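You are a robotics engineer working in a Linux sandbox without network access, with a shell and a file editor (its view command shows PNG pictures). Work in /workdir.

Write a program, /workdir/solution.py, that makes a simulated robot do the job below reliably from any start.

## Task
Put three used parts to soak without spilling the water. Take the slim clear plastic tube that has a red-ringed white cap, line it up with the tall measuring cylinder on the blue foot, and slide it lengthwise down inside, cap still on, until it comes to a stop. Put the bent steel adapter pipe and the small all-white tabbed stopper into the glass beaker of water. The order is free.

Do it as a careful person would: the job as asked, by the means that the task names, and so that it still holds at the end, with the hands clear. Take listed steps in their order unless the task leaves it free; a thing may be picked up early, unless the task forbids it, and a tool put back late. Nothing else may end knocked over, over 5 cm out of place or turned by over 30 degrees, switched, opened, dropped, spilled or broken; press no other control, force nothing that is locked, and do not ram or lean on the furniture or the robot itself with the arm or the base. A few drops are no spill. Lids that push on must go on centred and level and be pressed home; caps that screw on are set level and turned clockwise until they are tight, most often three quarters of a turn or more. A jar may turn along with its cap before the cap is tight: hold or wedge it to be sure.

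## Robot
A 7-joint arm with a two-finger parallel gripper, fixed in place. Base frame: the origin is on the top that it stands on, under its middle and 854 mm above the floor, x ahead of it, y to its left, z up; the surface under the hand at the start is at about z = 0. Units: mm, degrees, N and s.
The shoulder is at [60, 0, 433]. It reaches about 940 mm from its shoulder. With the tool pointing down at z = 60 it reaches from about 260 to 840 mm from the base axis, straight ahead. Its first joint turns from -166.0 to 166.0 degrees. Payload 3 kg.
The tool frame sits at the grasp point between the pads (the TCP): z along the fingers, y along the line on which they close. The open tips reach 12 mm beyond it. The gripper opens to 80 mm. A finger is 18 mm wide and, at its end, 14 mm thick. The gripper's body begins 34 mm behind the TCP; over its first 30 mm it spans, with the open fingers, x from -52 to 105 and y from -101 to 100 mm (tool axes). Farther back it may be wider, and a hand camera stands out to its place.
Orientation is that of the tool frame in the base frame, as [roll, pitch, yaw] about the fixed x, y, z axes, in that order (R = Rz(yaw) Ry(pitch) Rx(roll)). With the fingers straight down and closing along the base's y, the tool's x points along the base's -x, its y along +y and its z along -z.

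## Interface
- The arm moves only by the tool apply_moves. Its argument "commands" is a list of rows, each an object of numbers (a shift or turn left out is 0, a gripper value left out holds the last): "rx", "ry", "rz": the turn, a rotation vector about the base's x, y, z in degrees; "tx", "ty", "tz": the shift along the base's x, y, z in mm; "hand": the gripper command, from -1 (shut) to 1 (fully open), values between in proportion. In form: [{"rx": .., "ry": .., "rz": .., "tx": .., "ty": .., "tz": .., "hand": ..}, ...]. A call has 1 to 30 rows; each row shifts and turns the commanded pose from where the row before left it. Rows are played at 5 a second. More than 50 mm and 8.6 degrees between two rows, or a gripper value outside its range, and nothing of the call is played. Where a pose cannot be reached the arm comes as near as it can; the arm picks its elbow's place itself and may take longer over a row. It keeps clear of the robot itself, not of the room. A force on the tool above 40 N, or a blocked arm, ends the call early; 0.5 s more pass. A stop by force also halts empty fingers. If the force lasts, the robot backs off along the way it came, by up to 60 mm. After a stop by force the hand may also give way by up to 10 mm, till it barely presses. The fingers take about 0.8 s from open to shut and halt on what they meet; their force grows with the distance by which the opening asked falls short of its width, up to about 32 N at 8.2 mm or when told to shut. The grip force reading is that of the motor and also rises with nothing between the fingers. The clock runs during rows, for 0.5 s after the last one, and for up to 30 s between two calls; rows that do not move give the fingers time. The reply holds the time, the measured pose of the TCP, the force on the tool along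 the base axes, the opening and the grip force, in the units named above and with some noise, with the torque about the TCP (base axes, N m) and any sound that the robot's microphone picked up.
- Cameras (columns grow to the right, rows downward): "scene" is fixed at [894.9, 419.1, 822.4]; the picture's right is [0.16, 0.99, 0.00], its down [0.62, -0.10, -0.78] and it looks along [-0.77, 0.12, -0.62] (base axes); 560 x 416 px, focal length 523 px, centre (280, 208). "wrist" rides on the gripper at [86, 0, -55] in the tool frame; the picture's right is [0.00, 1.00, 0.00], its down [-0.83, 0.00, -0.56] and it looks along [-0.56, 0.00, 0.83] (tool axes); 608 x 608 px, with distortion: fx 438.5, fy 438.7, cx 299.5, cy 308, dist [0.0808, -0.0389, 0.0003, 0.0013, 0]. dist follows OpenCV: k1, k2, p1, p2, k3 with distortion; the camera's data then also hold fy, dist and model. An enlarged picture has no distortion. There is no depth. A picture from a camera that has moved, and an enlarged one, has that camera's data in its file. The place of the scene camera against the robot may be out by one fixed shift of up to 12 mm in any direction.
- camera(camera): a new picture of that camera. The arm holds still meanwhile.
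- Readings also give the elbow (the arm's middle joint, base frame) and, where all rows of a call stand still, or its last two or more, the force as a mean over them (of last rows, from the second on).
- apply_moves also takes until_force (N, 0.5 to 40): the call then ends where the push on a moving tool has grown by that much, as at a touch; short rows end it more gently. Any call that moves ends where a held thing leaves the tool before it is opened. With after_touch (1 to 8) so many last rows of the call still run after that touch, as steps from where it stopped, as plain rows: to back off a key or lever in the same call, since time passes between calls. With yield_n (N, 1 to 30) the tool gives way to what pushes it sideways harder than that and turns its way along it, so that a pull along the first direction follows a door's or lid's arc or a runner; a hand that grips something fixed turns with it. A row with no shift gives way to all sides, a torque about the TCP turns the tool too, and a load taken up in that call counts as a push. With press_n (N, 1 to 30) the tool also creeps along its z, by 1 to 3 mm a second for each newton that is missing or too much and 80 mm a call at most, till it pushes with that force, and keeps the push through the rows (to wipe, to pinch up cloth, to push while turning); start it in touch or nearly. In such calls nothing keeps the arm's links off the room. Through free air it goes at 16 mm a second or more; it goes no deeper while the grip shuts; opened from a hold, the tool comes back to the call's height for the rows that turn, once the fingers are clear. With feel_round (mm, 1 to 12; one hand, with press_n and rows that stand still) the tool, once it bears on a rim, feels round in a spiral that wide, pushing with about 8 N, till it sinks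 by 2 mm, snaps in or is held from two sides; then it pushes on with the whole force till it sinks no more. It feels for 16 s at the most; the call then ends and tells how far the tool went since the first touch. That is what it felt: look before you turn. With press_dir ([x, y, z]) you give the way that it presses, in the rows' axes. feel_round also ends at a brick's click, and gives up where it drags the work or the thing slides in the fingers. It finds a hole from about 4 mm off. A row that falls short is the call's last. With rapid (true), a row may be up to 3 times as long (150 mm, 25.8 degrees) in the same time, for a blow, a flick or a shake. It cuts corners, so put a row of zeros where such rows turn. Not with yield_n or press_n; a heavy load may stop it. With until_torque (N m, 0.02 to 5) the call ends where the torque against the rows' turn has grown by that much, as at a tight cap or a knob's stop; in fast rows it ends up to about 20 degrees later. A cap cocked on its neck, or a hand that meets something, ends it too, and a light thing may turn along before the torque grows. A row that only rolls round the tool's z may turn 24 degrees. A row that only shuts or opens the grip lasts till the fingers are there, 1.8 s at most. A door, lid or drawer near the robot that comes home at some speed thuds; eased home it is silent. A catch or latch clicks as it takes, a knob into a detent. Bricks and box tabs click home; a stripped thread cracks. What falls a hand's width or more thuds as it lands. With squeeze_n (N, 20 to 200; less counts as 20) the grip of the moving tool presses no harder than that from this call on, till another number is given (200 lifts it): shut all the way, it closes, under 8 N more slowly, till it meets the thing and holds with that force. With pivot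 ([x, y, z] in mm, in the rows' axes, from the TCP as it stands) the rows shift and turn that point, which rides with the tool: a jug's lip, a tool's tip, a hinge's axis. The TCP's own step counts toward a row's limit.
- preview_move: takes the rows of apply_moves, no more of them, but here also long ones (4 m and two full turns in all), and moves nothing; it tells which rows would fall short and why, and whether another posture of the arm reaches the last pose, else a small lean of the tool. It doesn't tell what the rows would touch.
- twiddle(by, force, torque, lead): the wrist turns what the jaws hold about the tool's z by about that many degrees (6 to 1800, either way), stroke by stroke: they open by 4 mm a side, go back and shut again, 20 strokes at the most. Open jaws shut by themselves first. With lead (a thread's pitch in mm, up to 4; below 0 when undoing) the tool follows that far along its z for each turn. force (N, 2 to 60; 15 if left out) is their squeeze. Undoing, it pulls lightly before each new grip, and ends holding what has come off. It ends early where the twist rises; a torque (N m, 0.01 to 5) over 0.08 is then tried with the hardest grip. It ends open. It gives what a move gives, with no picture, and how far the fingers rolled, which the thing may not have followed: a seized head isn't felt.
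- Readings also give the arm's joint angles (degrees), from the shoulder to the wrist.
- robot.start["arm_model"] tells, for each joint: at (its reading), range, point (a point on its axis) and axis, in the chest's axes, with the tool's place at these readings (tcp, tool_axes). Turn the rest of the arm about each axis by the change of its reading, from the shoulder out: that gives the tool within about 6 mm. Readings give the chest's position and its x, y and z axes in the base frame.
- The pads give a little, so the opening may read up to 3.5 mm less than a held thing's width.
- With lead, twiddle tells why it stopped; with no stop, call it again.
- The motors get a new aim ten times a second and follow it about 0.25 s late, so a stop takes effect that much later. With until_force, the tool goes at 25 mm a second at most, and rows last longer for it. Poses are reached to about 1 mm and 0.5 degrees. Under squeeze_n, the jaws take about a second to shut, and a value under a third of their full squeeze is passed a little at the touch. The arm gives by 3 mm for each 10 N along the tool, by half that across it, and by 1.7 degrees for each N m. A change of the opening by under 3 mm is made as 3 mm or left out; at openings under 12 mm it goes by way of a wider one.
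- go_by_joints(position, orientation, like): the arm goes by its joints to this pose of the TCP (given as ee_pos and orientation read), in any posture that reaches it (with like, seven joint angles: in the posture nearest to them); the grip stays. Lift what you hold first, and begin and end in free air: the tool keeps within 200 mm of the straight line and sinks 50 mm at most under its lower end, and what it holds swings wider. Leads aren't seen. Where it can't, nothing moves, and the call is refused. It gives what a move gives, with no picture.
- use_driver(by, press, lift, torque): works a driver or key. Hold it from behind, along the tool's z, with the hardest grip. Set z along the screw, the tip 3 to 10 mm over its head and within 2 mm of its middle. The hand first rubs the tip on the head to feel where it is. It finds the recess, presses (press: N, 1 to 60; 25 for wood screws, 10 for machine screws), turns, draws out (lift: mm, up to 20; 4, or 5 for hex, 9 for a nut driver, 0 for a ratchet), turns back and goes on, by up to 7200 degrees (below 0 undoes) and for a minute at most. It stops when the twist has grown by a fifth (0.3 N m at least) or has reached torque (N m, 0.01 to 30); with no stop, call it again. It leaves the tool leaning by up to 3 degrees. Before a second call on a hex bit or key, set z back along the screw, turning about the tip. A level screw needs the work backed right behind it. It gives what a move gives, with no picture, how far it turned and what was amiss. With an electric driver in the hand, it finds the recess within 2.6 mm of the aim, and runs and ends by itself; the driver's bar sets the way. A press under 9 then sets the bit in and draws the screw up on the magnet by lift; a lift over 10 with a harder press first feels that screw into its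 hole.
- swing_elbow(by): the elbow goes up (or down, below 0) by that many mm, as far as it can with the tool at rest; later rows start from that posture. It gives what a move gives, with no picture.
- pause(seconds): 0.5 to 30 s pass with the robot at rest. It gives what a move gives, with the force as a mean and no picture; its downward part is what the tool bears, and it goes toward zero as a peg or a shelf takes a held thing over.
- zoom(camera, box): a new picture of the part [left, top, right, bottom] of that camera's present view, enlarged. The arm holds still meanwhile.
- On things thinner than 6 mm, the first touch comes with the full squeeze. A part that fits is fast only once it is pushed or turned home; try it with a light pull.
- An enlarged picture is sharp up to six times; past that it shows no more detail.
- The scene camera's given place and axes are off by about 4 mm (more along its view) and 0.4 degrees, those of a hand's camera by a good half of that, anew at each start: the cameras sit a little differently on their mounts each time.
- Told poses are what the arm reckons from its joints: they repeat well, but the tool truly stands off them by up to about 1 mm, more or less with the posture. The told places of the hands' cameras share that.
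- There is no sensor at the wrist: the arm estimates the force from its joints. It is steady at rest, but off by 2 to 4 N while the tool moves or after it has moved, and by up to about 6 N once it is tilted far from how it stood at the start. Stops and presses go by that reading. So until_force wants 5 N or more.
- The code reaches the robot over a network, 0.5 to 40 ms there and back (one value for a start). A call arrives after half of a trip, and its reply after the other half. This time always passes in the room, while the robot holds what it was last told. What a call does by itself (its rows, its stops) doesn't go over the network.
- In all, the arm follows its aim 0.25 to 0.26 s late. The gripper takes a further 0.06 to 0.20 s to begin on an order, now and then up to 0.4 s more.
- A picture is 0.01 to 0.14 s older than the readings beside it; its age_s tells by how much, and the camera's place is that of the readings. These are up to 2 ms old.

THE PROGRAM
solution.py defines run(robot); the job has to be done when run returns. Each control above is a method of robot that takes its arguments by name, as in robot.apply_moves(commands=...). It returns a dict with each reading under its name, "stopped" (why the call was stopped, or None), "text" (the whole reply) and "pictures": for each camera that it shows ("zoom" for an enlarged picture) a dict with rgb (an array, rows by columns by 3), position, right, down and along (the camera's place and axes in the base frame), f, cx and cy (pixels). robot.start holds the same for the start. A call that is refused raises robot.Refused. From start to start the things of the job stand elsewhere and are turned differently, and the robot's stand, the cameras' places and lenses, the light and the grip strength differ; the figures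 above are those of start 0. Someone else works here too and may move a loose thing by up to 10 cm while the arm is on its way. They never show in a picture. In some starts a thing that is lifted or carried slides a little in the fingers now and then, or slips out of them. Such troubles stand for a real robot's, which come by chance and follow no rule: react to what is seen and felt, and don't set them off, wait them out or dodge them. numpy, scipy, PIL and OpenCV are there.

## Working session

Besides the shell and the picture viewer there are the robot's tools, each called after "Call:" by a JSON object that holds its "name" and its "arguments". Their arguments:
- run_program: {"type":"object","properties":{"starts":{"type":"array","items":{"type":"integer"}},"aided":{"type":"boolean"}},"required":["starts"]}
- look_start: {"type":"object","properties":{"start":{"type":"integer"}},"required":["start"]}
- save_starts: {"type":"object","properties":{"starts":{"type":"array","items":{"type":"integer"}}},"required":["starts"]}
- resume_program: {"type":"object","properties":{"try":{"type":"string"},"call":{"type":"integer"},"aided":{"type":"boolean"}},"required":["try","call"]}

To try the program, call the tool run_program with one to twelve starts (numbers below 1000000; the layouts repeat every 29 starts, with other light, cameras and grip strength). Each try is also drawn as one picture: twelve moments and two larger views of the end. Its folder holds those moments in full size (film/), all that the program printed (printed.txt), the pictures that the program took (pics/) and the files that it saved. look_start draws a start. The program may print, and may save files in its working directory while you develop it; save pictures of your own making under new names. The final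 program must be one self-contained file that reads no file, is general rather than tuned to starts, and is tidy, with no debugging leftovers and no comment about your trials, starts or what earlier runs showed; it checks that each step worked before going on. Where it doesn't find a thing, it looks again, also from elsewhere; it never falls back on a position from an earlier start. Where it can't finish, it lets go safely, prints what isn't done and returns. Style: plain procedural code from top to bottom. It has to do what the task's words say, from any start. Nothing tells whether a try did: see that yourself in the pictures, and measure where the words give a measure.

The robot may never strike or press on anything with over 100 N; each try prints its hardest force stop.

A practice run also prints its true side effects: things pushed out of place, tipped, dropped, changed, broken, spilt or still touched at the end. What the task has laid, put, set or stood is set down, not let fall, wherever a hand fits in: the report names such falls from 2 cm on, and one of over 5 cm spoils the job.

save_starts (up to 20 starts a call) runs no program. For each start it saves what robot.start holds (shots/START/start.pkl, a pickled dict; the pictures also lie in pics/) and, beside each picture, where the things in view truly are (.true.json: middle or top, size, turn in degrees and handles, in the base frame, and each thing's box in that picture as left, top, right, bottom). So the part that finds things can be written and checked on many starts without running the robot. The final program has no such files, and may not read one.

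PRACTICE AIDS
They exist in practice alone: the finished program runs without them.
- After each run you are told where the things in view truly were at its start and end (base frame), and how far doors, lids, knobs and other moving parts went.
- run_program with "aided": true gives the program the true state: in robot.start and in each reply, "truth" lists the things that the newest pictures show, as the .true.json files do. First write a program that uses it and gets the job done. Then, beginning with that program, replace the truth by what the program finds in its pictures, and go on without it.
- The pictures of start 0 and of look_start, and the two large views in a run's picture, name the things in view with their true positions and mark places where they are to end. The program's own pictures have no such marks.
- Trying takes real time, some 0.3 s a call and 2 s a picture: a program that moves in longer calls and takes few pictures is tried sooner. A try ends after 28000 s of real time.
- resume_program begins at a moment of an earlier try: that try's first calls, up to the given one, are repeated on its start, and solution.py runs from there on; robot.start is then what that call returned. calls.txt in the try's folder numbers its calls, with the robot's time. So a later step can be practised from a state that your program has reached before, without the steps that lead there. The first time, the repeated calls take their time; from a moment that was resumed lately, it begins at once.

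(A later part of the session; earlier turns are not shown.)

```bash
cd /workdir; ls; ls src dev; wc -l src/*; cat src/a_head.py
```

```text
dev
pics
runs
shots
solution.py
src
start0
tab.py
dev:
base.py
data.py
e_coarse.py
e_fine.py
ex1.py
ex2.py
ex3.py
ex4.py
kin.py
mock.py
mockall.sh
mont.py
stub.py
stub2.py
t1.py
t2.py
t3.py
ut.py
v.py

src:
a_head.py
b_arm.py
c_cam.py
d_cal.py
d_match.py
e_job.py
  103 src/a_head.py
  253 src/b_arm.py
   94 src/c_cam.py
   61 src/d_cal.py
  129 src/d_match.py
  314 src/e_job.py
  954 total
"""Hang the capped tube in the measuring cylinder; put the stopper and the adapter into the beaker.

Lengths are in mm and angles in degrees, in the base frame. A pose is (position, rotation matrix).
A thing is a dict: "at" is its reference point and "axes" is its rotation matrix.
"""
from itertools import combinations, islice, product

import cv2
import numpy as np
from scipy import fft
from scipy.optimize import least_squares
from scipy.spatial import cKDTree
from scipy.spatial.transform import Rotation

UP = np.array([0.0, 0.0, 1.0])
SHOULDER = np.array([60.0, 0.0, 0.0])
BENCH = -4.0
TRAVEL = 400.0                      # height of the TCP at which the hand clears the glassware
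MARGIN = 5.0                        # the least room that a plan leaves round the hand and the arm
OPENING = 44.0                      # of the fingers on their way to a grasp

# The reference points: the middle of a vessel's rim, of the stopper's disc, of the tube's red ring
# (x runs to the tip) and of the adapter's bend (x runs to the plain end, BEND to the flange).
LEVELS = {"cylinder": 245.0, "beaker": 90.0, "stopper": 8.0, "tube": 9.0, "adapter": 3.0, "foot": 0.0}
RIMS = {"cylinder": 14.2, "beaker": 34.3}
WIDTHS = {"cylinder": (24, 34), "stopper": (7, 24), "tube": (13, 21), "adapter": (8, 15)}
SPANS = {"cylinder": 22, "beaker": 42, "stopper": 35, "tube": 105, "adapter": 70, "foot": 50}      # of their patterns
TURNS = {"tube": list(product(range(0, 360, 4), [1])), "adapter": list(product(range(0, 360, 8), [1, -1]))}
BARREL, TABS, TIP = 9.0, 14.0, 117.0            # the tube's radius; how far its tabs and tip lie
PIPE, LEG = 6.4, 48.0                           # the adapter's radius and the length of its legs
BEND = np.array([-np.sqrt(0.5), np.sqrt(0.5), 0.0])
# Each thing as balls (x, y, z, radius) round its reference point.
SHAPES = {
    "cylinder": np.array([(14.2 * np.cos(a), 14.2 * np.sin(a), -z, 1.5)
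                          for z in range(0, 240, 15) for a in np.radians(range(0, 360, 45))]
                         + [(26 * np.cos(a), 26 * np.sin(a), -247, 9) for a in np.radians(range(0, 360, 30))]),
    "beaker": np.array([(34.3 * np.cos(a), 34.3 * np.sin(a), -z, 1.5)
                        for z in range(0, 90, 20) for a in np.radians(range(0, 360, 20 if z else 10))]),
    "stopper": np.array([(0, 0, 0, 12.0)]),
    "tube": np.array([(x, 0, 0, BARREL) for x in range(0, 100, 8)] + [(TIP - 3, 0, 0, 3)]),
    "adapter": np.array([(s, 0, 0, PIPE) for s in range(42, -1, -6)]
                        + [(*(s * BEND), PIPE) for s in range(6, 40, 6)] + [(*(44 * BEND), 10.5)]),
}
# The hand without its fingers, as boxes (low corner, high corner) in the tool frame.
HAND = [((-22, -103, -112), (22, 103, -34)), ((-45, -45, -170), (45, 45, -100)),
        ((-30, -104, -160), (30, 104, -100)), ((-54, -17, -85), (0, 17, -45)),
        ((74, -15, -86), (112, 15, -48)), ((0, -8, -105), (80, 8, -68))]

state = {"things": {}, "posts": np.zeros((0, 4)), "held": None, "mount": np.zeros(6), "done": set(), "home": None}


class Setback(Exception):
    """A step did not work out and has to be begun anew."""


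# ---------------------------------------------------------------- geometry

def unit(v):
    return np.asarray(v, float) / np.linalg.norm(v)


def heading(angle):
    return np.array([np.cos(np.radians(angle)), np.sin(np.radians(angle)), 0.0])


def bearing(point):
    """The direction in which a point lies from the shoulder."""
    return np.degrees(np.arctan2(point[1], point[0] - SHOULDER[0]))


def turn(axis, angle):
    return Rotation.from_rotvec(unit(axis) * angle, degrees=True).as_matrix()


def frame(z, x):
    """The rotation matrix with this z axis and with its x axis as near to x as can be."""
    z = unit(z)
    x = unit(x - z * (x @ z))
    return np.column_stack([x, np.cross(z, x), z])


def turn_between(R0, R1):
    return Rotation.from_matrix(R1 @ R0.T).as_rotvec(degrees=True)


def at_height(point, z):
    return np.array([point[0], point[1], z])


def balls_of(name, thing):
    """A thing as rows of x, y, z and radius."""
    shape = SHAPES[name]
    return np.column_stack([thing["at"] + shape[:, :3] @ thing["axes"].T, shape[:, 3]])


def middle_of(name, thing):
    return thing["at"] if name in RIMS else balls_of(name, thing)[:, :3].mean(0)


def gap_between(balls, others):
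    return (np.linalg.norm(balls[:, None, :3] - others[:, :3], axis=2) - balls[:, 3:] - others[:, 3]).min()
```

```bash
cd /workdir; cat src/b_arm.py src/c_cam.py
```

```text
# ---------------------------------------------------------------- the arm and what is in its way

def learn_arm(start):
    model = start["arm_model"]
    chest = np.array(start["chest axes"])
    state["arm"] = {"at": np.array(model["at"]), "range": np.array(model["range"]).T,
                    "point": np.array(model["point"]) @ chest + start["chest position"],
                    "axis": np.array([unit(a @ chest) for a in np.array(model["axis"])]),
                    "tool": tool_pose()}


def forward(joints):
    """For rows of joint angles: the tool's positions and rotations, the joints' points and axes."""
    arm = state["arm"]
    R = np.tile(np.eye(3), (len(joints), 1, 1))
    shift = np.zeros((len(joints), 3))
    points, axes = [], []
    for j in range(7):
        points.append(R @ arm["point"][j] + shift)
        axes.append(R @ arm["axis"][j])
        change = (joints[:, j, None] - arm["at"][j]) * arm["axis"][j]
        R = R @ Rotation.from_rotvec(change, degrees=True).as_matrix()
        shift = points[-1] - R @ arm["point"][j]
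    return R @ arm["tool"][0] + shift, R @ arm["tool"][1], np.stack(points, 1), np.stack(axes, 1)


def solve_joints(joints, positions, rotations):
    """Follow to nearby poses with the least joint motion, as the arm does; also give the miss."""
    low, high = state["arm"]["range"]
    for _ in range(12):
        p, R, points, axes = forward(joints)
        twist = Rotation.from_matrix(rotations @ R.transpose(0, 2, 1)).as_rotvec()
        error = np.column_stack([(positions - p) / 300, twist])
        miss = 300 * np.linalg.norm(error, axis=1)
        if miss.max() < 0.3:
            break
        jacobian = np.concatenate([np.cross(axes, p[:, None] - points) / 300, axes], 2)
        for _ in range(2):
            normal = jacobian.transpose(0, 2, 1) @ jacobian + 1e-4 * np.eye(6)
            step = np.degrees(jacobian @ np.linalg.solve(normal, error[..., None]))[..., 0]
            jacobian[((joints <= low) & (step < 0)) | ((joints >= high) & (step > 0))] = 0
        step /= np.maximum(1, np.abs(step).max(1, keepdims=True) / 10)
        joints = np.clip(joints + step, low, high)
    return joints, miss


def obstacles(*left_out):
    """All that stands about, as balls."""
    balls = [state["posts"],
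             [(x, 200, 85, 20) for x in range(-180, 140, 25)],          # edges of the robot's plate
             [(135, y, 85, 20) for y in range(-115, 210, 25)],
             [(-160, 170, z, 26) for z in range(100, 1000, 30)]]        # the robot's post
    for name, thing in state["things"].items():
        if name not in left_out:
            balls.append(balls_of(name, thing))
    return np.vstack(balls)


def hand_gap(positions, rotations, opening, balls):
    """The least room, for each pose, between the hand with its load and the balls or the bench."""
    half = opening / 2
    fingers = [((-x, -half - y, z0), (x, half + y, z1)) for x, y, z0, z1 in
               ((9, 15, -6, 12), (10, 19.5, -12, -6), (11, 23, -18, -12), (11, 26.5, -34, -18))]
    near = cKDTree(positions).query(balls[:, :3])[0] < 280
    gap = np.full(len(positions), 60.0)
    local = (balls[near, :3] - positions[:, None]) @ rotations
    for low, high in HAND + fingers:
        outside = np.maximum(np.maximum(low - local, local - high), 0)
        gap = np.minimum(gap, (np.linalg.norm(outside, axis=2) - balls[near, 3]).min(1, initial=60))
    for low, high in HAND:
        lowest = positions[:, 2] + np.minimum(rotations[:, 2] * low, rotations[:, 2] * high).sum(1)
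        gap = np.minimum(gap, 4 * (lowest - BENCH - 8))
    if state["held"]:
        for ball in balls_of(state["held"]["name"], state["held"]):
            apart = np.linalg.norm(local - ball[:3], axis=2) - ball[3] - balls[near, 3]
            gap = np.minimum(gap, apart.min(1, initial=60))
    return gap


def arm_gap(joints, opening, balls):
    """The least room that the hand, the wrist and the forearm have in any of these postures."""
    p, R, points, axes = forward(joints)
    elbow, wrist, side = points[:, 3], points[:, 5], axes[:, 5]
    links = [(p - 185 * R[:, :, 2], 50), (p - 215 * R[:, :, 2], 52), (wrist - 15 * side, 56)]
    links += [(wrist + share * (elbow - wrist) + offset * side, radius) for share, offset, radius in
              ((0, 75, 56), (0.15, 75, 50), (0.3, 65, 48), (0.45, 35, 62), (0.65, 0, 62), (1, 0, 75))]
    gap = hand_gap(p, R, opening, balls).min()
    for centre, radius in links:
        apart = np.linalg.norm(centre[:, None] - balls[:, :3], axis=2) - balls[:, 3] - radius
        gap = min(gap, apart.min(), centre[:, 2].min() - radius - 40)
    return gap


def routes_to(pose, height):
    """Up, across and down to a pose: directly, and by way of the wrist's middle position."""
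    p0, R0 = tool_pose()
    p1, R1 = pose
    first, last = at_height(p0, max(p0[2], height)), at_height(p1, max(p1[2], height))
    middle = (first + last) / 2
    halfway = Rotation.from_rotvec(turn_between(R0, R1) / 2, degrees=True).as_matrix() @ R0
    outward = heading(bearing(middle))
    return [[(first, R0), (middle, R), (last, R1), pose]
            for R in (halfway, frame(0.3 * outward - UP, -outward))]


def follow(routes):
    """The joint angles along each route after its first lift, and whether the arm can keep to it."""
    joints = np.tile(state["reading"]["joint angles"], (len(routes), 1))
    alive = np.ones(len(routes), bool)
    p0, R0 = (np.array([part] * len(routes)) for part in tool_pose())
    track = []
    for number, leg in enumerate(zip(*routes)):
        p1, R1 = (np.array(part) for part in zip(*leg))
        twist = Rotation.from_matrix(R1 @ R0.transpose(0, 2, 1)).as_rotvec(degrees=True)
        length = max(np.linalg.norm(p1 - p0, axis=1).max() / 35, np.linalg.norm(twist, axis=1).max() / 10)
        for share in np.linspace(0, 1, int(length) + 2)[1:]:
            if alive.any():
                R = Rotation.from_rotvec(share * twist, degrees=True).as_matrix() @ R0
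                joints[alive], miss = solve_joints(joints[alive], (p0 + share * (p1 - p0))[alive], R[alive])
                alive[alive] = miss < 1.0
            if number or share == 1:
                track.append(joints.copy())
        p0, R0 = p1, R1
    return np.stack(track, 1), alive


def tightness(gap):
    return max(0, 30 - gap) + 3 * max(0, 12 - gap)


def rank(options, opening, target=None, heights=(TRAVEL,)):
    """Yield, best first, those options whose "poses" the arm can go through in turn, each with a "route"
    that leads to them. The hand may come close to the target; all else is given some room."""
    if not options:
        return
    balls = obstacles(target)
    vessel = balls_of(target, state["things"][target]) if state["held"] and target else None
    room = np.min([hand_gap(*map(np.array, zip(*poses)), opening, balls)
                   for poses in zip(*(option["poses"] for option in options))], axis=0)
    order = np.argsort([option["cost"] + tightness(gap) for option, gap in zip(options, room)])
    order = [i for i in order if room[i] > MARGIN][:480]
    low, high = state["arm"]["range"]
    for begin in range(0, len(order), 40):
        plans = [dict(options[i], number=i, route=route, cost=options[i]["cost"] + (height - heights[0]) / 15)
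                 for i in order[begin:begin + 40] for height in heights
                 for route in routes_to(options[i]["poses"][0], height)]
        tracks, alive = follow([plan["route"] + plan["poses"][1:] for plan in plans])
        for plan, track in zip(plans, tracks):
            spare = np.minimum(track - low, high - track)[len(track) // 4:].min()
            plan["cost"] += (np.abs(np.diff(track, axis=0)).sum() / 60 + 1.5 * max(0, 15 - spare)
                             + max(0, np.abs(track[:, 2]).max() - 45) / 2)
        clear = {}
        for i in sorted(np.flatnonzero(alive), key=lambda i: plans[i]["cost"]):
            plan, track = plans[i], tracks[i]
            if plan["number"] in clear and clear[plan["number"]]["cost"] < plan["cost"] + tightness(room[plan["number"]]):
                continue
            gap = arm_gap(track, opening, balls)
            if gap < MARGIN and gap < arm_gap(track[:1], opening, balls) - 0.5:
                continue
            if vessel is None or arm_gap(track, opening, vessel) > 0:
                plan.update(cost=plan["cost"] + tightness(gap), gap=gap)
                clear[plan["number"]] = min(plan, clear.get(plan["number"], plan), key=lambda plan: plan["cost"])
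        yield from sorted(clear.values(), key=lambda plan: plan["cost"])


# ---------------------------------------------------------------- moving

def call(control, **arguments):
    reply = getattr(state["robot"], control)(**arguments)
    if "ee_pos" in reply:
        state["reading"] = reply
    return reply


def tool_pose():
    reading = state["reading"]
    return (np.array(reading["ee_pos"], float),
            Rotation.from_euler("xyz", reading["orientation"], degrees=True).as_matrix())


def row_between(pose0, pose1, parts=1):
    change = np.concatenate([pose1[0] - pose0[0], turn_between(pose0[1], pose1[1])]) / parts
    return dict(zip(("tx", "ty", "tz", "rx", "ry", "rz"), change.tolist()))


def slide_to(pose, step, **options):
    """Go straight to a pose by so many mm a row. True if something stopped the move."""
    now = tool_pose()
    length = max(np.linalg.norm(pose[0] - now[0]), 5.5 * np.linalg.norm(turn_between(now[1], pose[1])))
    count = int(length / step) + 1
    for done in range(0, count, 30):
        rows = [row_between(now, pose, count)] * min(30, count - done)
        if call("apply_moves", commands=rows, **options)["stopped"]:
            return True
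    return False


def check_load():
    if state["held"] and state["reading"]["width"] < 4:
        name, state["held"] = state["held"]["name"], None
        raise Setback(f"the {name} slipped out of the fingers")


def move_to(pose, step=40):
    """A move through free air, which must end at its pose with the load still in hand."""
    stopped = slide_to(pose, min(step, 28) if state["held"] else step)
    if stopped and state["held"]:
        call("pause", seconds=1)
    check_load()
    if stopped or np.linalg.norm(tool_pose()[0] - pose[0]) > 6:
        raise Setback(f"a move fell short ({state['reading']['stopped']})")


def settle_at(pose):
    move_to(pose, 10)
    if np.linalg.norm(tool_pose()[0] - pose[0]) > 0.7:
        move_to(pose, 1)


def first_in_reach(plans):
    """The best plan that the arm's own preview agrees with, or None."""
    for plan in islice(plans, 12):
        poses = [tool_pose()] + plan["route"] + plan["poses"][1:]
        rows = [row_between(a, b) for a, b in zip(poses, poses[1:])]
        if "fall short" not in call("preview_move", commands=rows)["text"]:
            return plan
    return None


def travel(plan):
    for pose in plan["route"]:
        now = tool_pose()
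        if np.linalg.norm(pose[0] - now[0]) > 2 or np.linalg.norm(turn_between(now[1], pose[1])) > 1:
            move_to(pose)


def set_opening(width):
    call("apply_moves", commands=[{"hand": width / 40 - 1}] * 2)


def raise_elbow():
    if abs(state["reading"]["joint angles"][2]) > 30:
        call("swing_elbow", by=150)


def rise(height=TRAVEL):
    """Lift the hand straight up and bring the elbow back to the top."""
    p, R = tool_pose()
    if p[2] < height - 5:
        move_to((at_height(p, height), R))
    raise_elbow()


# ---------------------------------------------------------------- pictures

def camera_axes(picture):
    return np.column_stack([picture["right"], picture["down"], picture["along"]])


def learn_camera(start):
    p, R = tool_pose()
    picture = start["pictures"]["wrist"]
    state["camera"] = R.T @ (picture["position"] - p), R.T @ camera_axes(picture)


def camera_pose(picture, mount=None):
    """Where the wrist camera truly was, given how it sits on its mount (a shift and a turn)."""
    mount = state["mount"] if mount is None else mount
    axes = camera_axes(picture)
    return (picture["position"] + axes @ mount[:3],
            axes @ Rotation.from_rotvec(mount[3:], degrees=True).as_matrix())


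def take_picture():
    """A picture from the wrist, freed of its distortion."""
    picture = dict(call("camera", camera="wrist")["pictures"]["wrist"])
    if "dist" in picture:
        f, cx, cy = picture["f"], picture["cx"], picture["cy"]
        lens = np.array([[f, 0, cx], [0, picture.get("fy", f), cy], [0, 0, 1]])
        ideal = np.array([[f, 0, cx], [0, f, cy], [0, 0, 1]])
        maps = cv2.initUndistortRectifyMap(lens, np.array(picture["dist"], float), None, ideal, picture["rgb"].shape[1::-1], cv2.CV_32FC1)
        picture["rgb"] = cv2.remap(picture["rgb"], *maps, cv2.INTER_CUBIC, borderMode=cv2.BORDER_REPLICATE)
    return picture


def project(picture, points):
    """The pixels at which points of the base frame show."""
    position, axes = camera_pose(picture)
    local = (points - position) @ axes
    return picture["f"] * local[..., :2] / np.maximum(local[..., 2:], 1) + (picture["cx"], picture["cy"])


def enlarge(picture, point, reach):
    """An enlarged picture of all within reach of a point, or None if that is out of view."""
    centre = project(picture, point)
    size = np.array(picture["rgb"].shape[1::-1])
    half = min(reach * picture["f"] / np.linalg.norm(point - picture["position"]), size.min() / 2)
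    if (centre < 0).any() or (centre > size).any():
        return None
    centre = np.clip(centre, half, size - half)
    return call("zoom", camera="wrist", box=[*(centre - half).tolist(), *(centre + half).tolist()])["pictures"]["zoom"]


def viewpoint(point, height, lean, side, spin, aside=0):
    """The tool's pose for a look at a point: the line of sight leans towards the heading side,
    the picture's lower edge lies towards the heading spin, and the point is aside of its middle."""
    sight = unit(np.tan(np.radians(lean)) * heading(side) - UP)
    axes = frame(sight, heading(spin + 90))
    axes = turn(axes[:, 1], aside) @ axes
    R = axes @ state["camera"][1].T
    return point + sight * (height - point[2]) / sight[2] - R @ state["camera"][0], R


def go_and_look(point, height=450):
    """Take a picture of a point from above it. A part in hand is kept out of the line of sight."""
    outward = bearing(point)
    asides = (-17, 17) if state["held"] else (0,)
    options = [{"cost": lean / 2, "poses": [viewpoint(point, height, lean, outward, outward + spin, aside)]}
               for lean, spin, aside in product((0, 12, 24, 36), range(-135, 136, 45), asides)]
    plan = first_in_reach(rank(options, state["reading"]["width"], None, (TRAVEL - 60, TRAVEL + 20, TRAVEL + 100)))
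    if not plan:
        raise Setback("there is no way to a place to look from")
    travel(plan)
    raise_elbow()
    call("pause", seconds=0.5)
    return take_picture()


def sweep(bearings, height, reach):
    """Pictures of the bench round the robot, with the hand turned this way and that."""
    pictures = []
    if abs(bearings[0] - bearing(tool_pose()[0])) > abs(bearings[-1] - bearing(tool_pose()[0])):
        bearings = bearings[::-1]
    for i, side in enumerate(bearings):
        point = SHOULDER + reach * heading(side)
        options = [{"cost": abs(spin - 60 * (-1) ** i) / 2 + abs(lean - 12),
                    "poses": [viewpoint(point, height, lean, side, side + spin)]}
                   for spin, lean in product(range(-90, 91, 30), (12, 22))]
        plan = first_in_reach(rank(options, 80, None))
        if plan:
            travel(plan)
            raise_elbow()
            call("pause", seconds=0.5)
            pictures.append(take_picture())
    return pictures
```

```bash
cd /workdir; cat src/e_job.py
```

```text
# ---------------------------------------------------------------- picking up

def grasp_on(point, way, lean, flip=1):
    """The pose with the fingertips astride a point, just off the bench and leaning towards way."""
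    R = frame(way * np.sin(np.radians(lean)) - UP * np.cos(np.radians(lean)), flip * way)
    return at_height(point, BENCH + 1.5 + 12 * abs(R[2, 2]) + 9 * abs(R[2, 0])), R


def option_for(pose, cost, **notes):
    """Come down on a grasp from above; the way in slants where the reach is short."""
    p, R = pose
    inward = max(0.0, np.linalg.norm((p - SHOULDER)[:2]) - 800) / 3 * heading(bearing(p))
    return {"cost": cost, "poses": [(p + 70 * UP - inward, R), pose], **notes}


def working_grasps(name, thing):
    """Grasps from which a part can go into its vessel: the long parts are taken by one end."""
    at, axes = thing["at"], thing["axes"]
    if name == "stopper":
        return [option_for(grasp_on(at - heading(side) * 5 * np.sin(np.radians(lean)), heading(side), lean, flip),
                           lean / 4, release=25)
                for side, lean, flip in product(bearing(at) + np.arange(0, 360, 15), (0, 12, 24, 38), (1, -1))]
    if name == "tube":
        ends = [(at + (TABS - 4.5) * axes[:, 0], axes[:, 0], 0, 34, True)]
    else:
        ends = [(at + (LEG - 11) * axes[:, 0], -axes[:, 0], 0, 19, False),
                (at + (LEG - 20) * axes @ BEND, -axes @ BEND, 15, 28, False)]
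    options = []
    for (point, way, cost, release, by_front), lean in product(ends, (30, 15, 0) if name == "tube" else (40, 25, 12, 0)):
        way = unit(way * (1, 1, 0))
        front = 12 * np.sin(np.radians(lean)) + 9 * np.cos(np.radians(lean)) if by_front else 0
        options.append(option_for(grasp_on(point - front * way, way, lean), cost + (30 - lean) / 2, release=release))
    return options


def shifting_grasps(name, thing):
    """Any grasps that will do to move a thing a little way over the bench."""
    at, axes = thing["at"], thing["axes"]
    if name == "cylinder":
        return [option_for((at - 12 * UP, grasp_on(at, heading(side), lean, flip)[1]), lean / 5)
                for side, lean, flip in product(bearing(at) + np.arange(0, 360, 30), (0, 30), (1, -1))]
    if name == "stopper":
        return working_grasps(name, thing) + [
            option_for(grasp_on(at - short * heading(side), heading(side), lean), 3 * short)
            for short, lean, side in product(range(4, 16), (32, 40), bearing(at) + np.array([-15, 0, 15]))]
    if name == "tube":
        holds = [(axes[:, 0], along) for along in (35, 55, 75, 90)]
    else:
        holds = [(axes[:, 0], along) for along in (14, 25, 36)] + [(axes @ BEND, along) for along in (14, 26)]
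    return [option_for(grasp_on(at + along * way, unit(way * (1, 1, 0)), lean, flip),
                       abs(lean) / 3 + np.linalg.norm(at + along * way - middle_of(name, thing)) / 5)
            for (way, along), lean, flip in product(holds, (-38, -25, -12, 0, 12, 25, 38), (1, -1))]


def touch_down(pose):
    """Lower the hand to a pose; where it meets a mat just short of that, stay just above the mat."""
    move_to((pose[0] + 0.25 * (tool_pose()[0] - pose[0]), pose[1]), 15)
    if slide_to(pose, 2.5, until_force=7):
        p = tool_pose()[0]
        if p[2] > pose[0][2] + 7:
            check_load()
            raise Setback("the hand met something on its way down")
        pose = (at_height(pose[0], p[2] + 1.0), pose[1])
    settle_at(pose)


def grab(name, plan):
    """Go to a planned grasp, make sure that the thing is still there, and shut the fingers on it."""
    set_opening(OPENING)
    travel(plan)
    thing = state["things"][name]
    seen = confirm(name)
    if seen is None or np.abs(balls_of(name, seen) - balls_of(name, thing)).max() > 6:
        raise Setback(f"the {name} is no longer where it was")
    touch_down(plan["poses"][1])
    set_opening(0)
    p, R = tool_pose()
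    least, most = WIDTHS[name]
    if not least < state["reading"]["width"] < most:
        set_opening(OPENING)
        raise Setback(f"the fingers missed the {name}")
    held = {"name": name, "at": R.T @ (thing["at"] - p), "axes": R.T @ thing["axes"]}
    if name not in RIMS:
        balls = balls_of(name, held)
        held["at"][1] -= balls[(balls[:, :3] ** 2).sum(1).argmin(), 1]
    state["held"] = held
    del state["things"][name]


def let_go(opening):
    """Open the fingers and note where that leaves the thing."""
    p, R = tool_pose()
    held, state["held"] = state["held"], None
    state["things"][held["name"]] = {"at": p + R @ held["at"], "axes": R @ held["axes"]}
    set_opening(opening)


def displaced(name, thing, offset, angle):
    """A thing turned about its middle and shifted."""
    middle = middle_of(name, thing)
    return {"at": middle + offset + turn(UP, angle) @ (thing["at"] - middle), "axes": turn(UP, angle) @ thing["axes"]}


def spots_near(name, distances, angles):
    """Bare spots to which a thing can be carried straight, as (cost, the thing there), best first."""
    thing, others = state["things"][name], obstacles(name)
    room_here = gap_between(balls_of(name, thing), others)
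    spots = []
    for side, far, angle in product(range(0, 360, 30), distances, angles):
        way = [displaced(name, thing, share * far * heading(side), share * angle) for share in np.linspace(0.1, 1, 7)]
        room = [gap_between(balls_of(name, there), others) for there in way]
        if min(room) > min(12, room_here - 1) and room[-1] > 25:
            spots.append((far / 10 + abs(angle) / 8 + clutter(name, way[-1]), way[-1]))
    return sorted(spots, key=lambda spot: spot[0])


def plan_carry(name, spots):
    """A plan to take a thing, lift it a little and set it down at one of these spots; or None."""
    thing = state["things"][name]
    options = []
    for pick, (cost, there) in product(islice(rank(shifting_grasps(name, thing), OPENING, name), 10), spots):
        above, (p, R) = pick["poses"]
        spin = there["axes"] @ thing["axes"].T
        end = (there["at"] + spin @ (p - thing["at"]), spin @ R)
        lifted = p + 0.3 * (above[0] - p)
        options.append({"cost": cost + pick["cost"],
                        "poses": [above, (p, R), (lifted, R), (at_height(end[0], lifted[2]), end[1]), end]})
    return first_in_reach(rank(options, OPENING, name))


def carry(name, plan):
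    grab(name, plan)
    move_to(plan["poses"][2], 6)
    move_to(plan["poses"][3], 10)
    touch_down(plan["poses"][4])
    let_go(OPENING)
    move_to((plan["poses"][4][0] + 60 * UP, plan["poses"][4][1]), 12)


def stand_cylinder_aside(name, spots):
    """Move the cylinder to where it leaves the way free for carrying a part to one of these spots."""
    locate("cylinder")
    home = state["things"]["cylinder"]
    for spot in spots_near("cylinder", (100, 140, 180), (0,))[:16]:
        state["things"]["cylinder"] = spot[1]
        helps = plan_carry(name, spots)
        state["things"]["cylinder"] = home
        plan = helps and plan_carry("cylinder", [spot])
        if plan:
            print(f"standing the cylinder aside to get at the {name}")
            state["home"] = home
            carry("cylinder", plan)
            return


def stand_cylinder_back():
    if state["home"]:
        locate("cylinder")
        if np.linalg.norm(state["things"]["cylinder"]["at"] - state["home"]["at"]) > 20:
            plan = plan_carry("cylinder", [(0, state["home"])])
            if not plan:
                raise Setback("there is no way to stand the cylinder back")
            carry("cylinder", plan)
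        state["home"] = None


def make_room(name):
    """Move a part to a spot nearby at which it can be taken properly."""
    near = spots_near(name, (40, 70, 100, 130), (0,) if name == "stopper" else (0, -40, 40, -90, 90))
    options = [dict(grasp, cost=cost + grasp["cost"] / 2, spot=i) for i, (cost, there) in enumerate(near)
               for grasp in working_grasps(name, there)[::19 if name == "stopper" else 1]]
    usable = {}
    for plan in islice(rank(options, OPENING, name), 120):
        usable.setdefault(plan["spot"], (plan["cost"], near[plan["spot"]][1]))
    spots = list(usable.values())
    plan = plan_carry(name, spots)
    if spots and not plan and "tube" not in state["done"]:
        stand_cylinder_aside(name, spots)
        plan = plan_carry(name, spots)
    if not plan:
        raise Setback(f"there is no room to take the {name}")
    print(f"moving the {name} to where it can be taken properly")
    carry(name, plan)
    stand_cylinder_back()


def pick_up(name):
    stand_cylinder_back()
    for _ in range(3):
        locate(name)
        plan = first_in_reach(rank(working_grasps(name, state["things"][name]), OPENING, name))
        if plan:
            grab(name, plan)
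            state["held"]["release"] = plan["release"]
            move_to(plan["poses"][0], 12)
            return
        make_room(name)
    raise Setback(f"there is no room to take the {name}")


# ---------------------------------------------------------------- putting in

def hanging_poses(down, centre):
    """Tool rotations that point the held part's line (in tool axes) straight down, with the offset of its point."""
    upright = frame(down, np.array([0.0, 0.0, 1.0]))
    for side in range(0, 360, 15):
        R = frame(-UP, heading(side)) @ upright.T
        yield R, R @ centre


def insertion_poses(R):
    """The tool's poses with the tube's tip over the cylinder and with its tabs on the rim."""
    held = state["held"]
    rim = state["things"]["cylinder"]["at"] + UP
    return [(rim + clear * UP - R @ (held["at"] + along * held["axes"][:, 0]), R)
            for along, clear in ((TIP, 20), (TABS, 0))]


def hang_tube():
    """Slide the held tube down into the cylinder until its tabs bear on the rim."""
    for _ in range(3):
        rise()
        locate("cylinder")
        measure_held()
        held = state["held"]
        options = [{"cost": 0, "poses": insertion_poses(R)} for R, _ in hanging_poses(held["axes"][:, 0], held["at"])]
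        plan = first_in_reach(rank(options, held["release"], "cylinder", (TRAVEL + 15,)))
        if not plan:
            raise Setback("there is no way to the cylinder's mouth")
        travel(plan)
        measure_held()
        R = plan["poses"][0][1]
        R = Rotation.align_vectors([-UP], [R @ held["axes"][:, 0]])[0].as_matrix() @ R
        above, home = insertion_poses(R)
        settle_at(above)
        stopped = slide_to((home[0] + 7 * UP, R), 4, until_force=7) or slide_to((home[0] - 6 * UP, R), 0.8, until_force=6)
        check_load()
        short = tool_pose()[0][2] - home[0][2]
        if stopped and short < 10:
            slide_to((tool_pose()[0] + 1.0 * UP, R), 1)
            let_go(held["release"])
            move_to((home[0] + 50 * UP, R), 10)
            return
        print("the tube did not go home; drawing it out again")
        move_to(above, 10)
    raise Setback("the tube does not go into the cylinder")


def beaker_options():
    """Ways to lower the held part into the middle of the beaker, each as deep as the hand allows."""
    held = state["held"]
    rim = state["things"]["beaker"]["at"]
    balls = balls_of(held["name"], held)
    if held["name"] == "stopper":
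        rotations = [frame(lean * heading(bearing(rim)) - UP, heading(side))
                     for side, lean in product(range(0, 360, 20), (0, 0.3))]
        offsets = [np.zeros(3)] * len(rotations)
    else:
        top, bottom = sorted((balls[0, :3], balls[-1, :3]), key=np.linalg.norm)
        rotations, offsets = zip(*[pose for lean, share in product((0, 8, 16), (0.3, 0.45)) for pose in hanging_poses(
            turn((0, 1, 0), -lean) @ (bottom - top), 0.75 * (top + share * (bottom - top)) + 0.25 * held["at"])])
    glass = balls_of("beaker", state["things"]["beaker"])
    options = []
    for R, offset in zip(rotations, offsets):
        hang = (balls[:, 3] - balls[:, :3] @ R[2]).max()
        levels = np.arange(rim[2] + hang + 20, BENCH + 5 + hang, -2.0)
        positions = np.array([at_height(rim - offset, z) for z in levels])
        fits = hand_gap(positions, np.array([R] * len(levels)), held["release"], glass) > 3
        depth = np.cumprod(fits).sum() - 1
        if depth > 0 and levels[depth] - hang < rim[2] - 5:
            options.append({"cost": levels[depth] - hang, "poses": [(positions[0], R), (positions[depth], R)]})
    return options


def lower_into_beaker():
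    held = state["held"]
    locate("beaker")
    measure_held()
    plan = first_in_reach(rank(beaker_options(), held["release"], "beaker", (220, TRAVEL)))
    if not plan:
        raise Setback("there is no way to the beaker's mouth")
    travel(plan)
    measure_held()
    above, inside = plan["poses"]
    settle_at(above)
    stopped = slide_to(inside, 4, until_force=7)
    check_load()
    if stopped and tool_pose()[0][2] > inside[0][2] + 15:
        move_to(above, 10)
        raise Setback(f"the {held['name']} caught on the beaker")
    let_go(held["release"])
    del state["things"][held["name"]]
    move_to(above, 8)


def run(robot):
    state["robot"], state["reading"] = robot, robot.start
    learn_arm(robot.start)
    learn_camera(robot.start)
    survey()
    for name in ("stopper", "adapter", "tube"):
        for _ in range(4):
            try:
                if not state["held"]:
                    pick_up(name)
                hang_tube() if name == "tube" else lower_into_beaker()
                rise()
                if arrived(name):
                    state["done"].add(name)
                    break
            except Setback as setback:
                print(setback)
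                rise()
    print("done:", state["done"])
```

```bash
cd /workdir; cat src/d_cal.py src/d_match.py
```

```text
# ---------------------------------------------------------------- the camera's mount and the lie of the land

def open_view(picture):
    """A mask of the pixels that show the room, not the fingers or the border."""
    mask = np.zeros(picture["rgb"].shape[:2], np.uint8)
    mask[14:-14, 14:-14] = 255
    half = picture["width"] / 2
    for side in (-1, 1):
        corners = np.array(list(product((-13, 13), (side * (half - 4), side * (half + 28)), (-45, 15))))
        outline = cv2.convexHull(project(picture, picture["tool"][0] + corners @ picture["tool"][1].T).astype(np.int32))
        cv2.fillConvexPoly(mask, outline, 0)
    return mask


def rays_of(picture, pixels, mount=None):
    position, axes = camera_pose(picture, mount)
    local = np.column_stack([(pixels - (picture["cx"], picture["cy"])) / picture["f"], np.ones(len(pixels))])
    return position, local @ axes.T / np.linalg.norm(local, axis=1, keepdims=True)


def crossings(pairs, mount):
    """Where the two lines of sight of each match meet, and by how many pixels they miss each other."""
    points, misses = [], []
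    for first, pixels, second, others in pairs:
        (p, u), (q, v) = rays_of(first, pixels, mount), rays_of(second, others, mount)
        normal = np.cross(u, v)
        square = (normal ** 2).sum(1)
        far = np.cross(q - p, v) [:, None] @ normal[..., None]
        far = far[:, 0, 0] / square
        points.append(p + far[:, None] * u)
        misses.append(normal @ (q - p) / np.sqrt(square) * first["f"] / np.maximum(far, 100))
    return np.vstack(points), np.concatenate(misses)


def calibrate(pictures):
    """Find how the camera sits on its mount from marks that show in two pictures; give the marks' places."""
    sift = cv2.SIFT_create(contrastThreshold=0.012, enable_precise_upscale=True)
    marks = [sift.detectAndCompute(cv2.cvtColor(picture["rgb"], cv2.COLOR_RGB2GRAY), open_view(picture))
             for picture in pictures]
    pairs = []
    for (first, (keys, codes)), (second, (other_keys, other_codes)) in combinations(zip(pictures, marks), 2):
        if min(len(keys), len(other_keys)) > 10:
            matches = [best for best, next_best in cv2.BFMatcher().knnMatch(codes, other_codes, 2)
                       if best.distance < 0.75 * next_best.distance]
            if matches:
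                pair = (first, np.array([keys[m.queryIdx].pt for m in matches]),
                        second, np.array([other_keys[m.trainIdx].pt for m in matches]))
                points, misses = crossings([pair], np.zeros(6))
                good = (np.abs(misses) < 10) & (points[:, 2] > -1000) & (points[:, 2] < 400)
                if good.sum() > 5:
                    pairs.append((first, pair[1][good], second, pair[3][good]))
    if not pairs:
        return np.zeros((0, 3))
    usual = np.array([1.5, 1.5, 2.0, 0.2, 0.2, 0.2])
    for spread in (3.0, 1.0, 0.4):
        def misfit(mount):
            misses = crossings(pairs, mount)[1] / spread
            return np.concatenate([np.sign(misses) * np.sqrt(np.log1p(misses ** 2)), mount / usual])
        state["mount"] = least_squares(misfit, state["mount"], x_scale=usual).x
    points, misses = crossings(pairs, state["mount"])
    return points[np.abs(misses) < 0.7]
# ---------------------------------------------------------------- finding things in pictures

def grid(reach, cell):
    steps = np.arange(-int(reach / cell), int(reach / cell) + 1) * cell
    return np.meshgrid(steps, steps)


def flatten(picture, origin, axes, reach, cell):
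    """The picture laid out on the plane through origin with these x and y axes, and where it has any."""
    u, v = grid(reach, cell)
    pixels = project(picture, origin + u[..., None] * axes[:, 0] + v[..., None] * axes[:, 1]).astype(np.float32)
    blur = 0.4 * cell * picture["f"] / np.linalg.norm(origin - picture["position"])
    rgb = cv2.GaussianBlur(picture["rgb"].astype(np.float32), (0, 0), max(blur, 0.3))
    seen = cv2.remap(open_view(picture), pixels, None, cv2.INTER_NEAREST) > 0
    return cv2.remap(rgb, pixels, None, cv2.INTER_LINEAR, borderMode=cv2.BORDER_REPLICATE), seen


def ramp(values, low, high):
    return np.clip((values - low) / (high - low), 0, 1)


def cues(rgb, cell):
    """Layers from 0 to 1 that hardly depend on the light. "faint" and "bold" are complex: an edge
    of that strength with its direction, as a doubled angle."""
    log = np.log(cv2.GaussianBlur(rgb, (0, 0), 0.7) + 10)
    slope = (cv2.Sobel(log, -1, 1, 0) + 1j * cv2.Sobel(log, -1, 0, 1)) / 8
    slant, steep = (slope ** 2).mean(2), (np.abs(slope) ** 2).mean(2)
    pale = log.min(2)
    coarse = cv2.resize((40 * pale).round().astype(np.uint8), None, fx=cell / 3, fy=cell / 3, interpolation=cv2.INTER_AREA)
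    ground = cv2.resize(cv2.medianBlur(coarse, 19), pale.shape[::-1]) / 40
    thin = np.ones((2 * int(2 / cell) + 3,) * 2, np.uint8)
    red, green, blue = log.transpose(2, 0, 1)
    return {"faint": slant / (steep + 0.018 ** 2), "bold": slant / (steep + 0.07 ** 2),
            "busy": steep / (steep + 0.07 ** 2), "white": ramp(pale - ground, 0.05, 0.2),
            "line": ramp(cv2.morphologyEx(green, cv2.MORPH_BLACKHAT, thin), 0.05, 0.6),
            "red": ramp(red - 2 * green + blue, 0.2, 0.7), "blue": ramp(blue - red, 0.25, 0.55)}


def pattern(name, u, v, cell):
    """What a thing looks like from above. Each test is (cue, region, direction across its edges,
    the mean that fails it, the mean that is usual)."""
    radius, outward, side = np.hypot(u, v), np.arctan2(v, u), np.abs(v)
    if name in RIMS:
        off = radius - RIMS[name]
        return [("line", np.abs(off) < max(0.8, 0.6 * cell), 0, 0.05, 0.7), ("faint", np.abs(off) < 1 + cell, outward, 0, 0.8),
                ("line", np.abs(off - 5.5) < 1.5, 0, 1, 0)]
    if name == "foot":
        return [("blue", np.abs(radius - 22) < 6, 0, 0, 0.8), ("blue", np.abs(radius - 44) < 6, 0, 0.6, 0)]
    if name == "stopper":
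        return [("white", radius < 10, 0, 0.1, 0.85), ("white", np.abs(radius - 17) < 3.5, 0, 0.45, 0),
                ("faint", np.abs(radius - 10) < 1 + cell, outward, -0.6, 0.7),
                ("busy", np.abs(radius - 27) < 7, 0, 0.5, 0), ("red", radius < 24, 0, 0.03, 0)]
    if name == "tube":
        barrel = (u > 18) & (u < 100)
        return [("red", (np.abs(u) < 5) & (side < 8.5), 0, 0.1, 0.9),
                ("red", (np.abs(np.abs(u) - 15) < 7) & (side < 9), 0, 0.3, 0),
                ("white", (np.abs(u - 11) < 5) & (side < 7), 0, -0.5, 0.8),
                ("faint", barrel & (np.abs(side - BARREL) < 0.4 + 0.6 * cell), np.pi / 2, -0.05, 0.6),
                ("busy", (u < 60) & (u > -25) & (np.abs(side - 26) < 6), 0, 0.7, 0)]
    arc = 40.0                      # the adapter: two straight legs joined by an arc of this radius
    corner = arc * np.tan(np.pi / 8)
    swept = np.clip(np.arctan2(corner - u, arc - v), 0, np.pi / 4)
    du, dv = u - corner, v - arc
    aside = np.abs(du * np.sin(swept) + dv * np.cos(swept) + arc)
    along = corner + np.abs(du * np.cos(swept) - dv * np.sin(swept))
    across, flanged = np.pi / 2 - swept, swept > np.pi / 8
    pipe = (along < LEG - 3) & (aside < PIPE + 0.5)
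    brim = (np.abs(along - LEG + 2) < 2.5) & (aside > PIPE + 1.5) & (aside < 11)
    return [("bold", pipe & flanged, across, 0.05, 0.65), ("bold", pipe & ~flanged, across, 0.05, 0.65),
            ("busy", brim & flanged, 0, -1, 0.7), ("busy", brim & ~flanged, 0, 2.5, 0),
            ("busy", (np.abs(along - LEG - 5 - 3 * cell) < 5) & (aside < 7), 0, 1, 0),
            ("busy", (along < LEG - 6) & (np.abs(aside - 13 - 4 * cell) < 6), 0, 0.6, 0)]


def fuse(pictures, origin, axes, reach, cell):
    """The cues on a plane, as a mean over the pictures that show each place."""
    total, count = {}, 0
    for picture in pictures:
        rgb, seen = flatten(picture, origin, axes, reach, cell)
        count = count + seen
        for cue, layer in cues(rgb, cell).items():
            total[cue] = total.get(cue, 0) + layer * seen
    return {cue: layer / np.maximum(count, 1) for cue, layer in total.items()}


def match(name, layers, cell, turns):
    """For each cell: how well the thing fits with its reference point there, and at which of the turns."""
    u, v = grid(SPANS[name], cell)
    rows, columns = layers["busy"].shape
    edge = len(u) // 2
    size = [fft.next_fast_len(n + edge) for n in (rows, columns)]
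    spectra = {cue: fft.fft2(layers[cue].astype(np.complex64), size) for cue, *_ in pattern(name, u, v, cell)}
    scores = np.ones((len(turns), rows, columns), np.float32)
    for score, (angle, mirror) in zip(scores, turns):
        c, s, _ = heading(angle)
        for cue, region, across, bad, usual in pattern(name, c * u + s * v, mirror * (c * v - s * u), cell):
            kernel = region / max(region.sum(), 1)
            if np.iscomplexobj(layers[cue]):
                kernel = kernel * np.exp(-2j * (np.radians(angle) + mirror * across))
            mean = fft.ifft2(spectra[cue] * fft.fft2(kernel[::-1, ::-1].astype(np.complex64), size))
            score *= np.maximum((mean.real[edge:edge + rows, edge:edge + columns] - bad) / (usual - bad), 0)
    return scores.max(0), scores.argmax(0)


def candidates(name, pictures, centre, reach, cell, turns=None, count=1):
    """The places within reach of a centre where a thing fits best, as things with a "score"."""
    turns = turns or TURNS.get(name, [(0, 1)])
    origin, wide = at_height(centre, LEVELS[name]), reach + SPANS[name]
    scores, which = match(name, fuse(pictures, origin, np.eye(3), wide, cell), cell, turns)
    u, v = grid(wide, cell)
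    scores[(np.hypot(u, v) > reach) | ((origin[0] + u < 165) & (origin[1] + v < 230))] = -1      # or under the robot
    found = []
    for _ in range(count):
        best = np.unravel_index(scores.argmax(), scores.shape)
        angle, mirror = turns[which[best]]
        found.append({"at": origin + (u[best], v[best], 0), "axes": frame(mirror * UP, heading(angle)),
                      "score": float(scores[best])})
        scores[np.hypot(u - u[best], v - v[best]) < 45] = -1
    return found


def refine(name, picture, rough):
    """The best fit in a close picture near a rough one."""
    if name not in TURNS:
        return candidates(name, [picture], rough["at"], 14, 0.3)[0]
    better = candidates(name, [picture], rough["at"], 16, 1.0)[0]
    angle = np.degrees(np.arctan2(better["axes"][1, 0], better["axes"][0, 0]))
    turns = [(angle + change, better["axes"][2, 2]) for change in np.arange(-5, 5.1, 1)]
    return candidates(name, [picture], better["at"], 5, 0.5, turns)[0]
```

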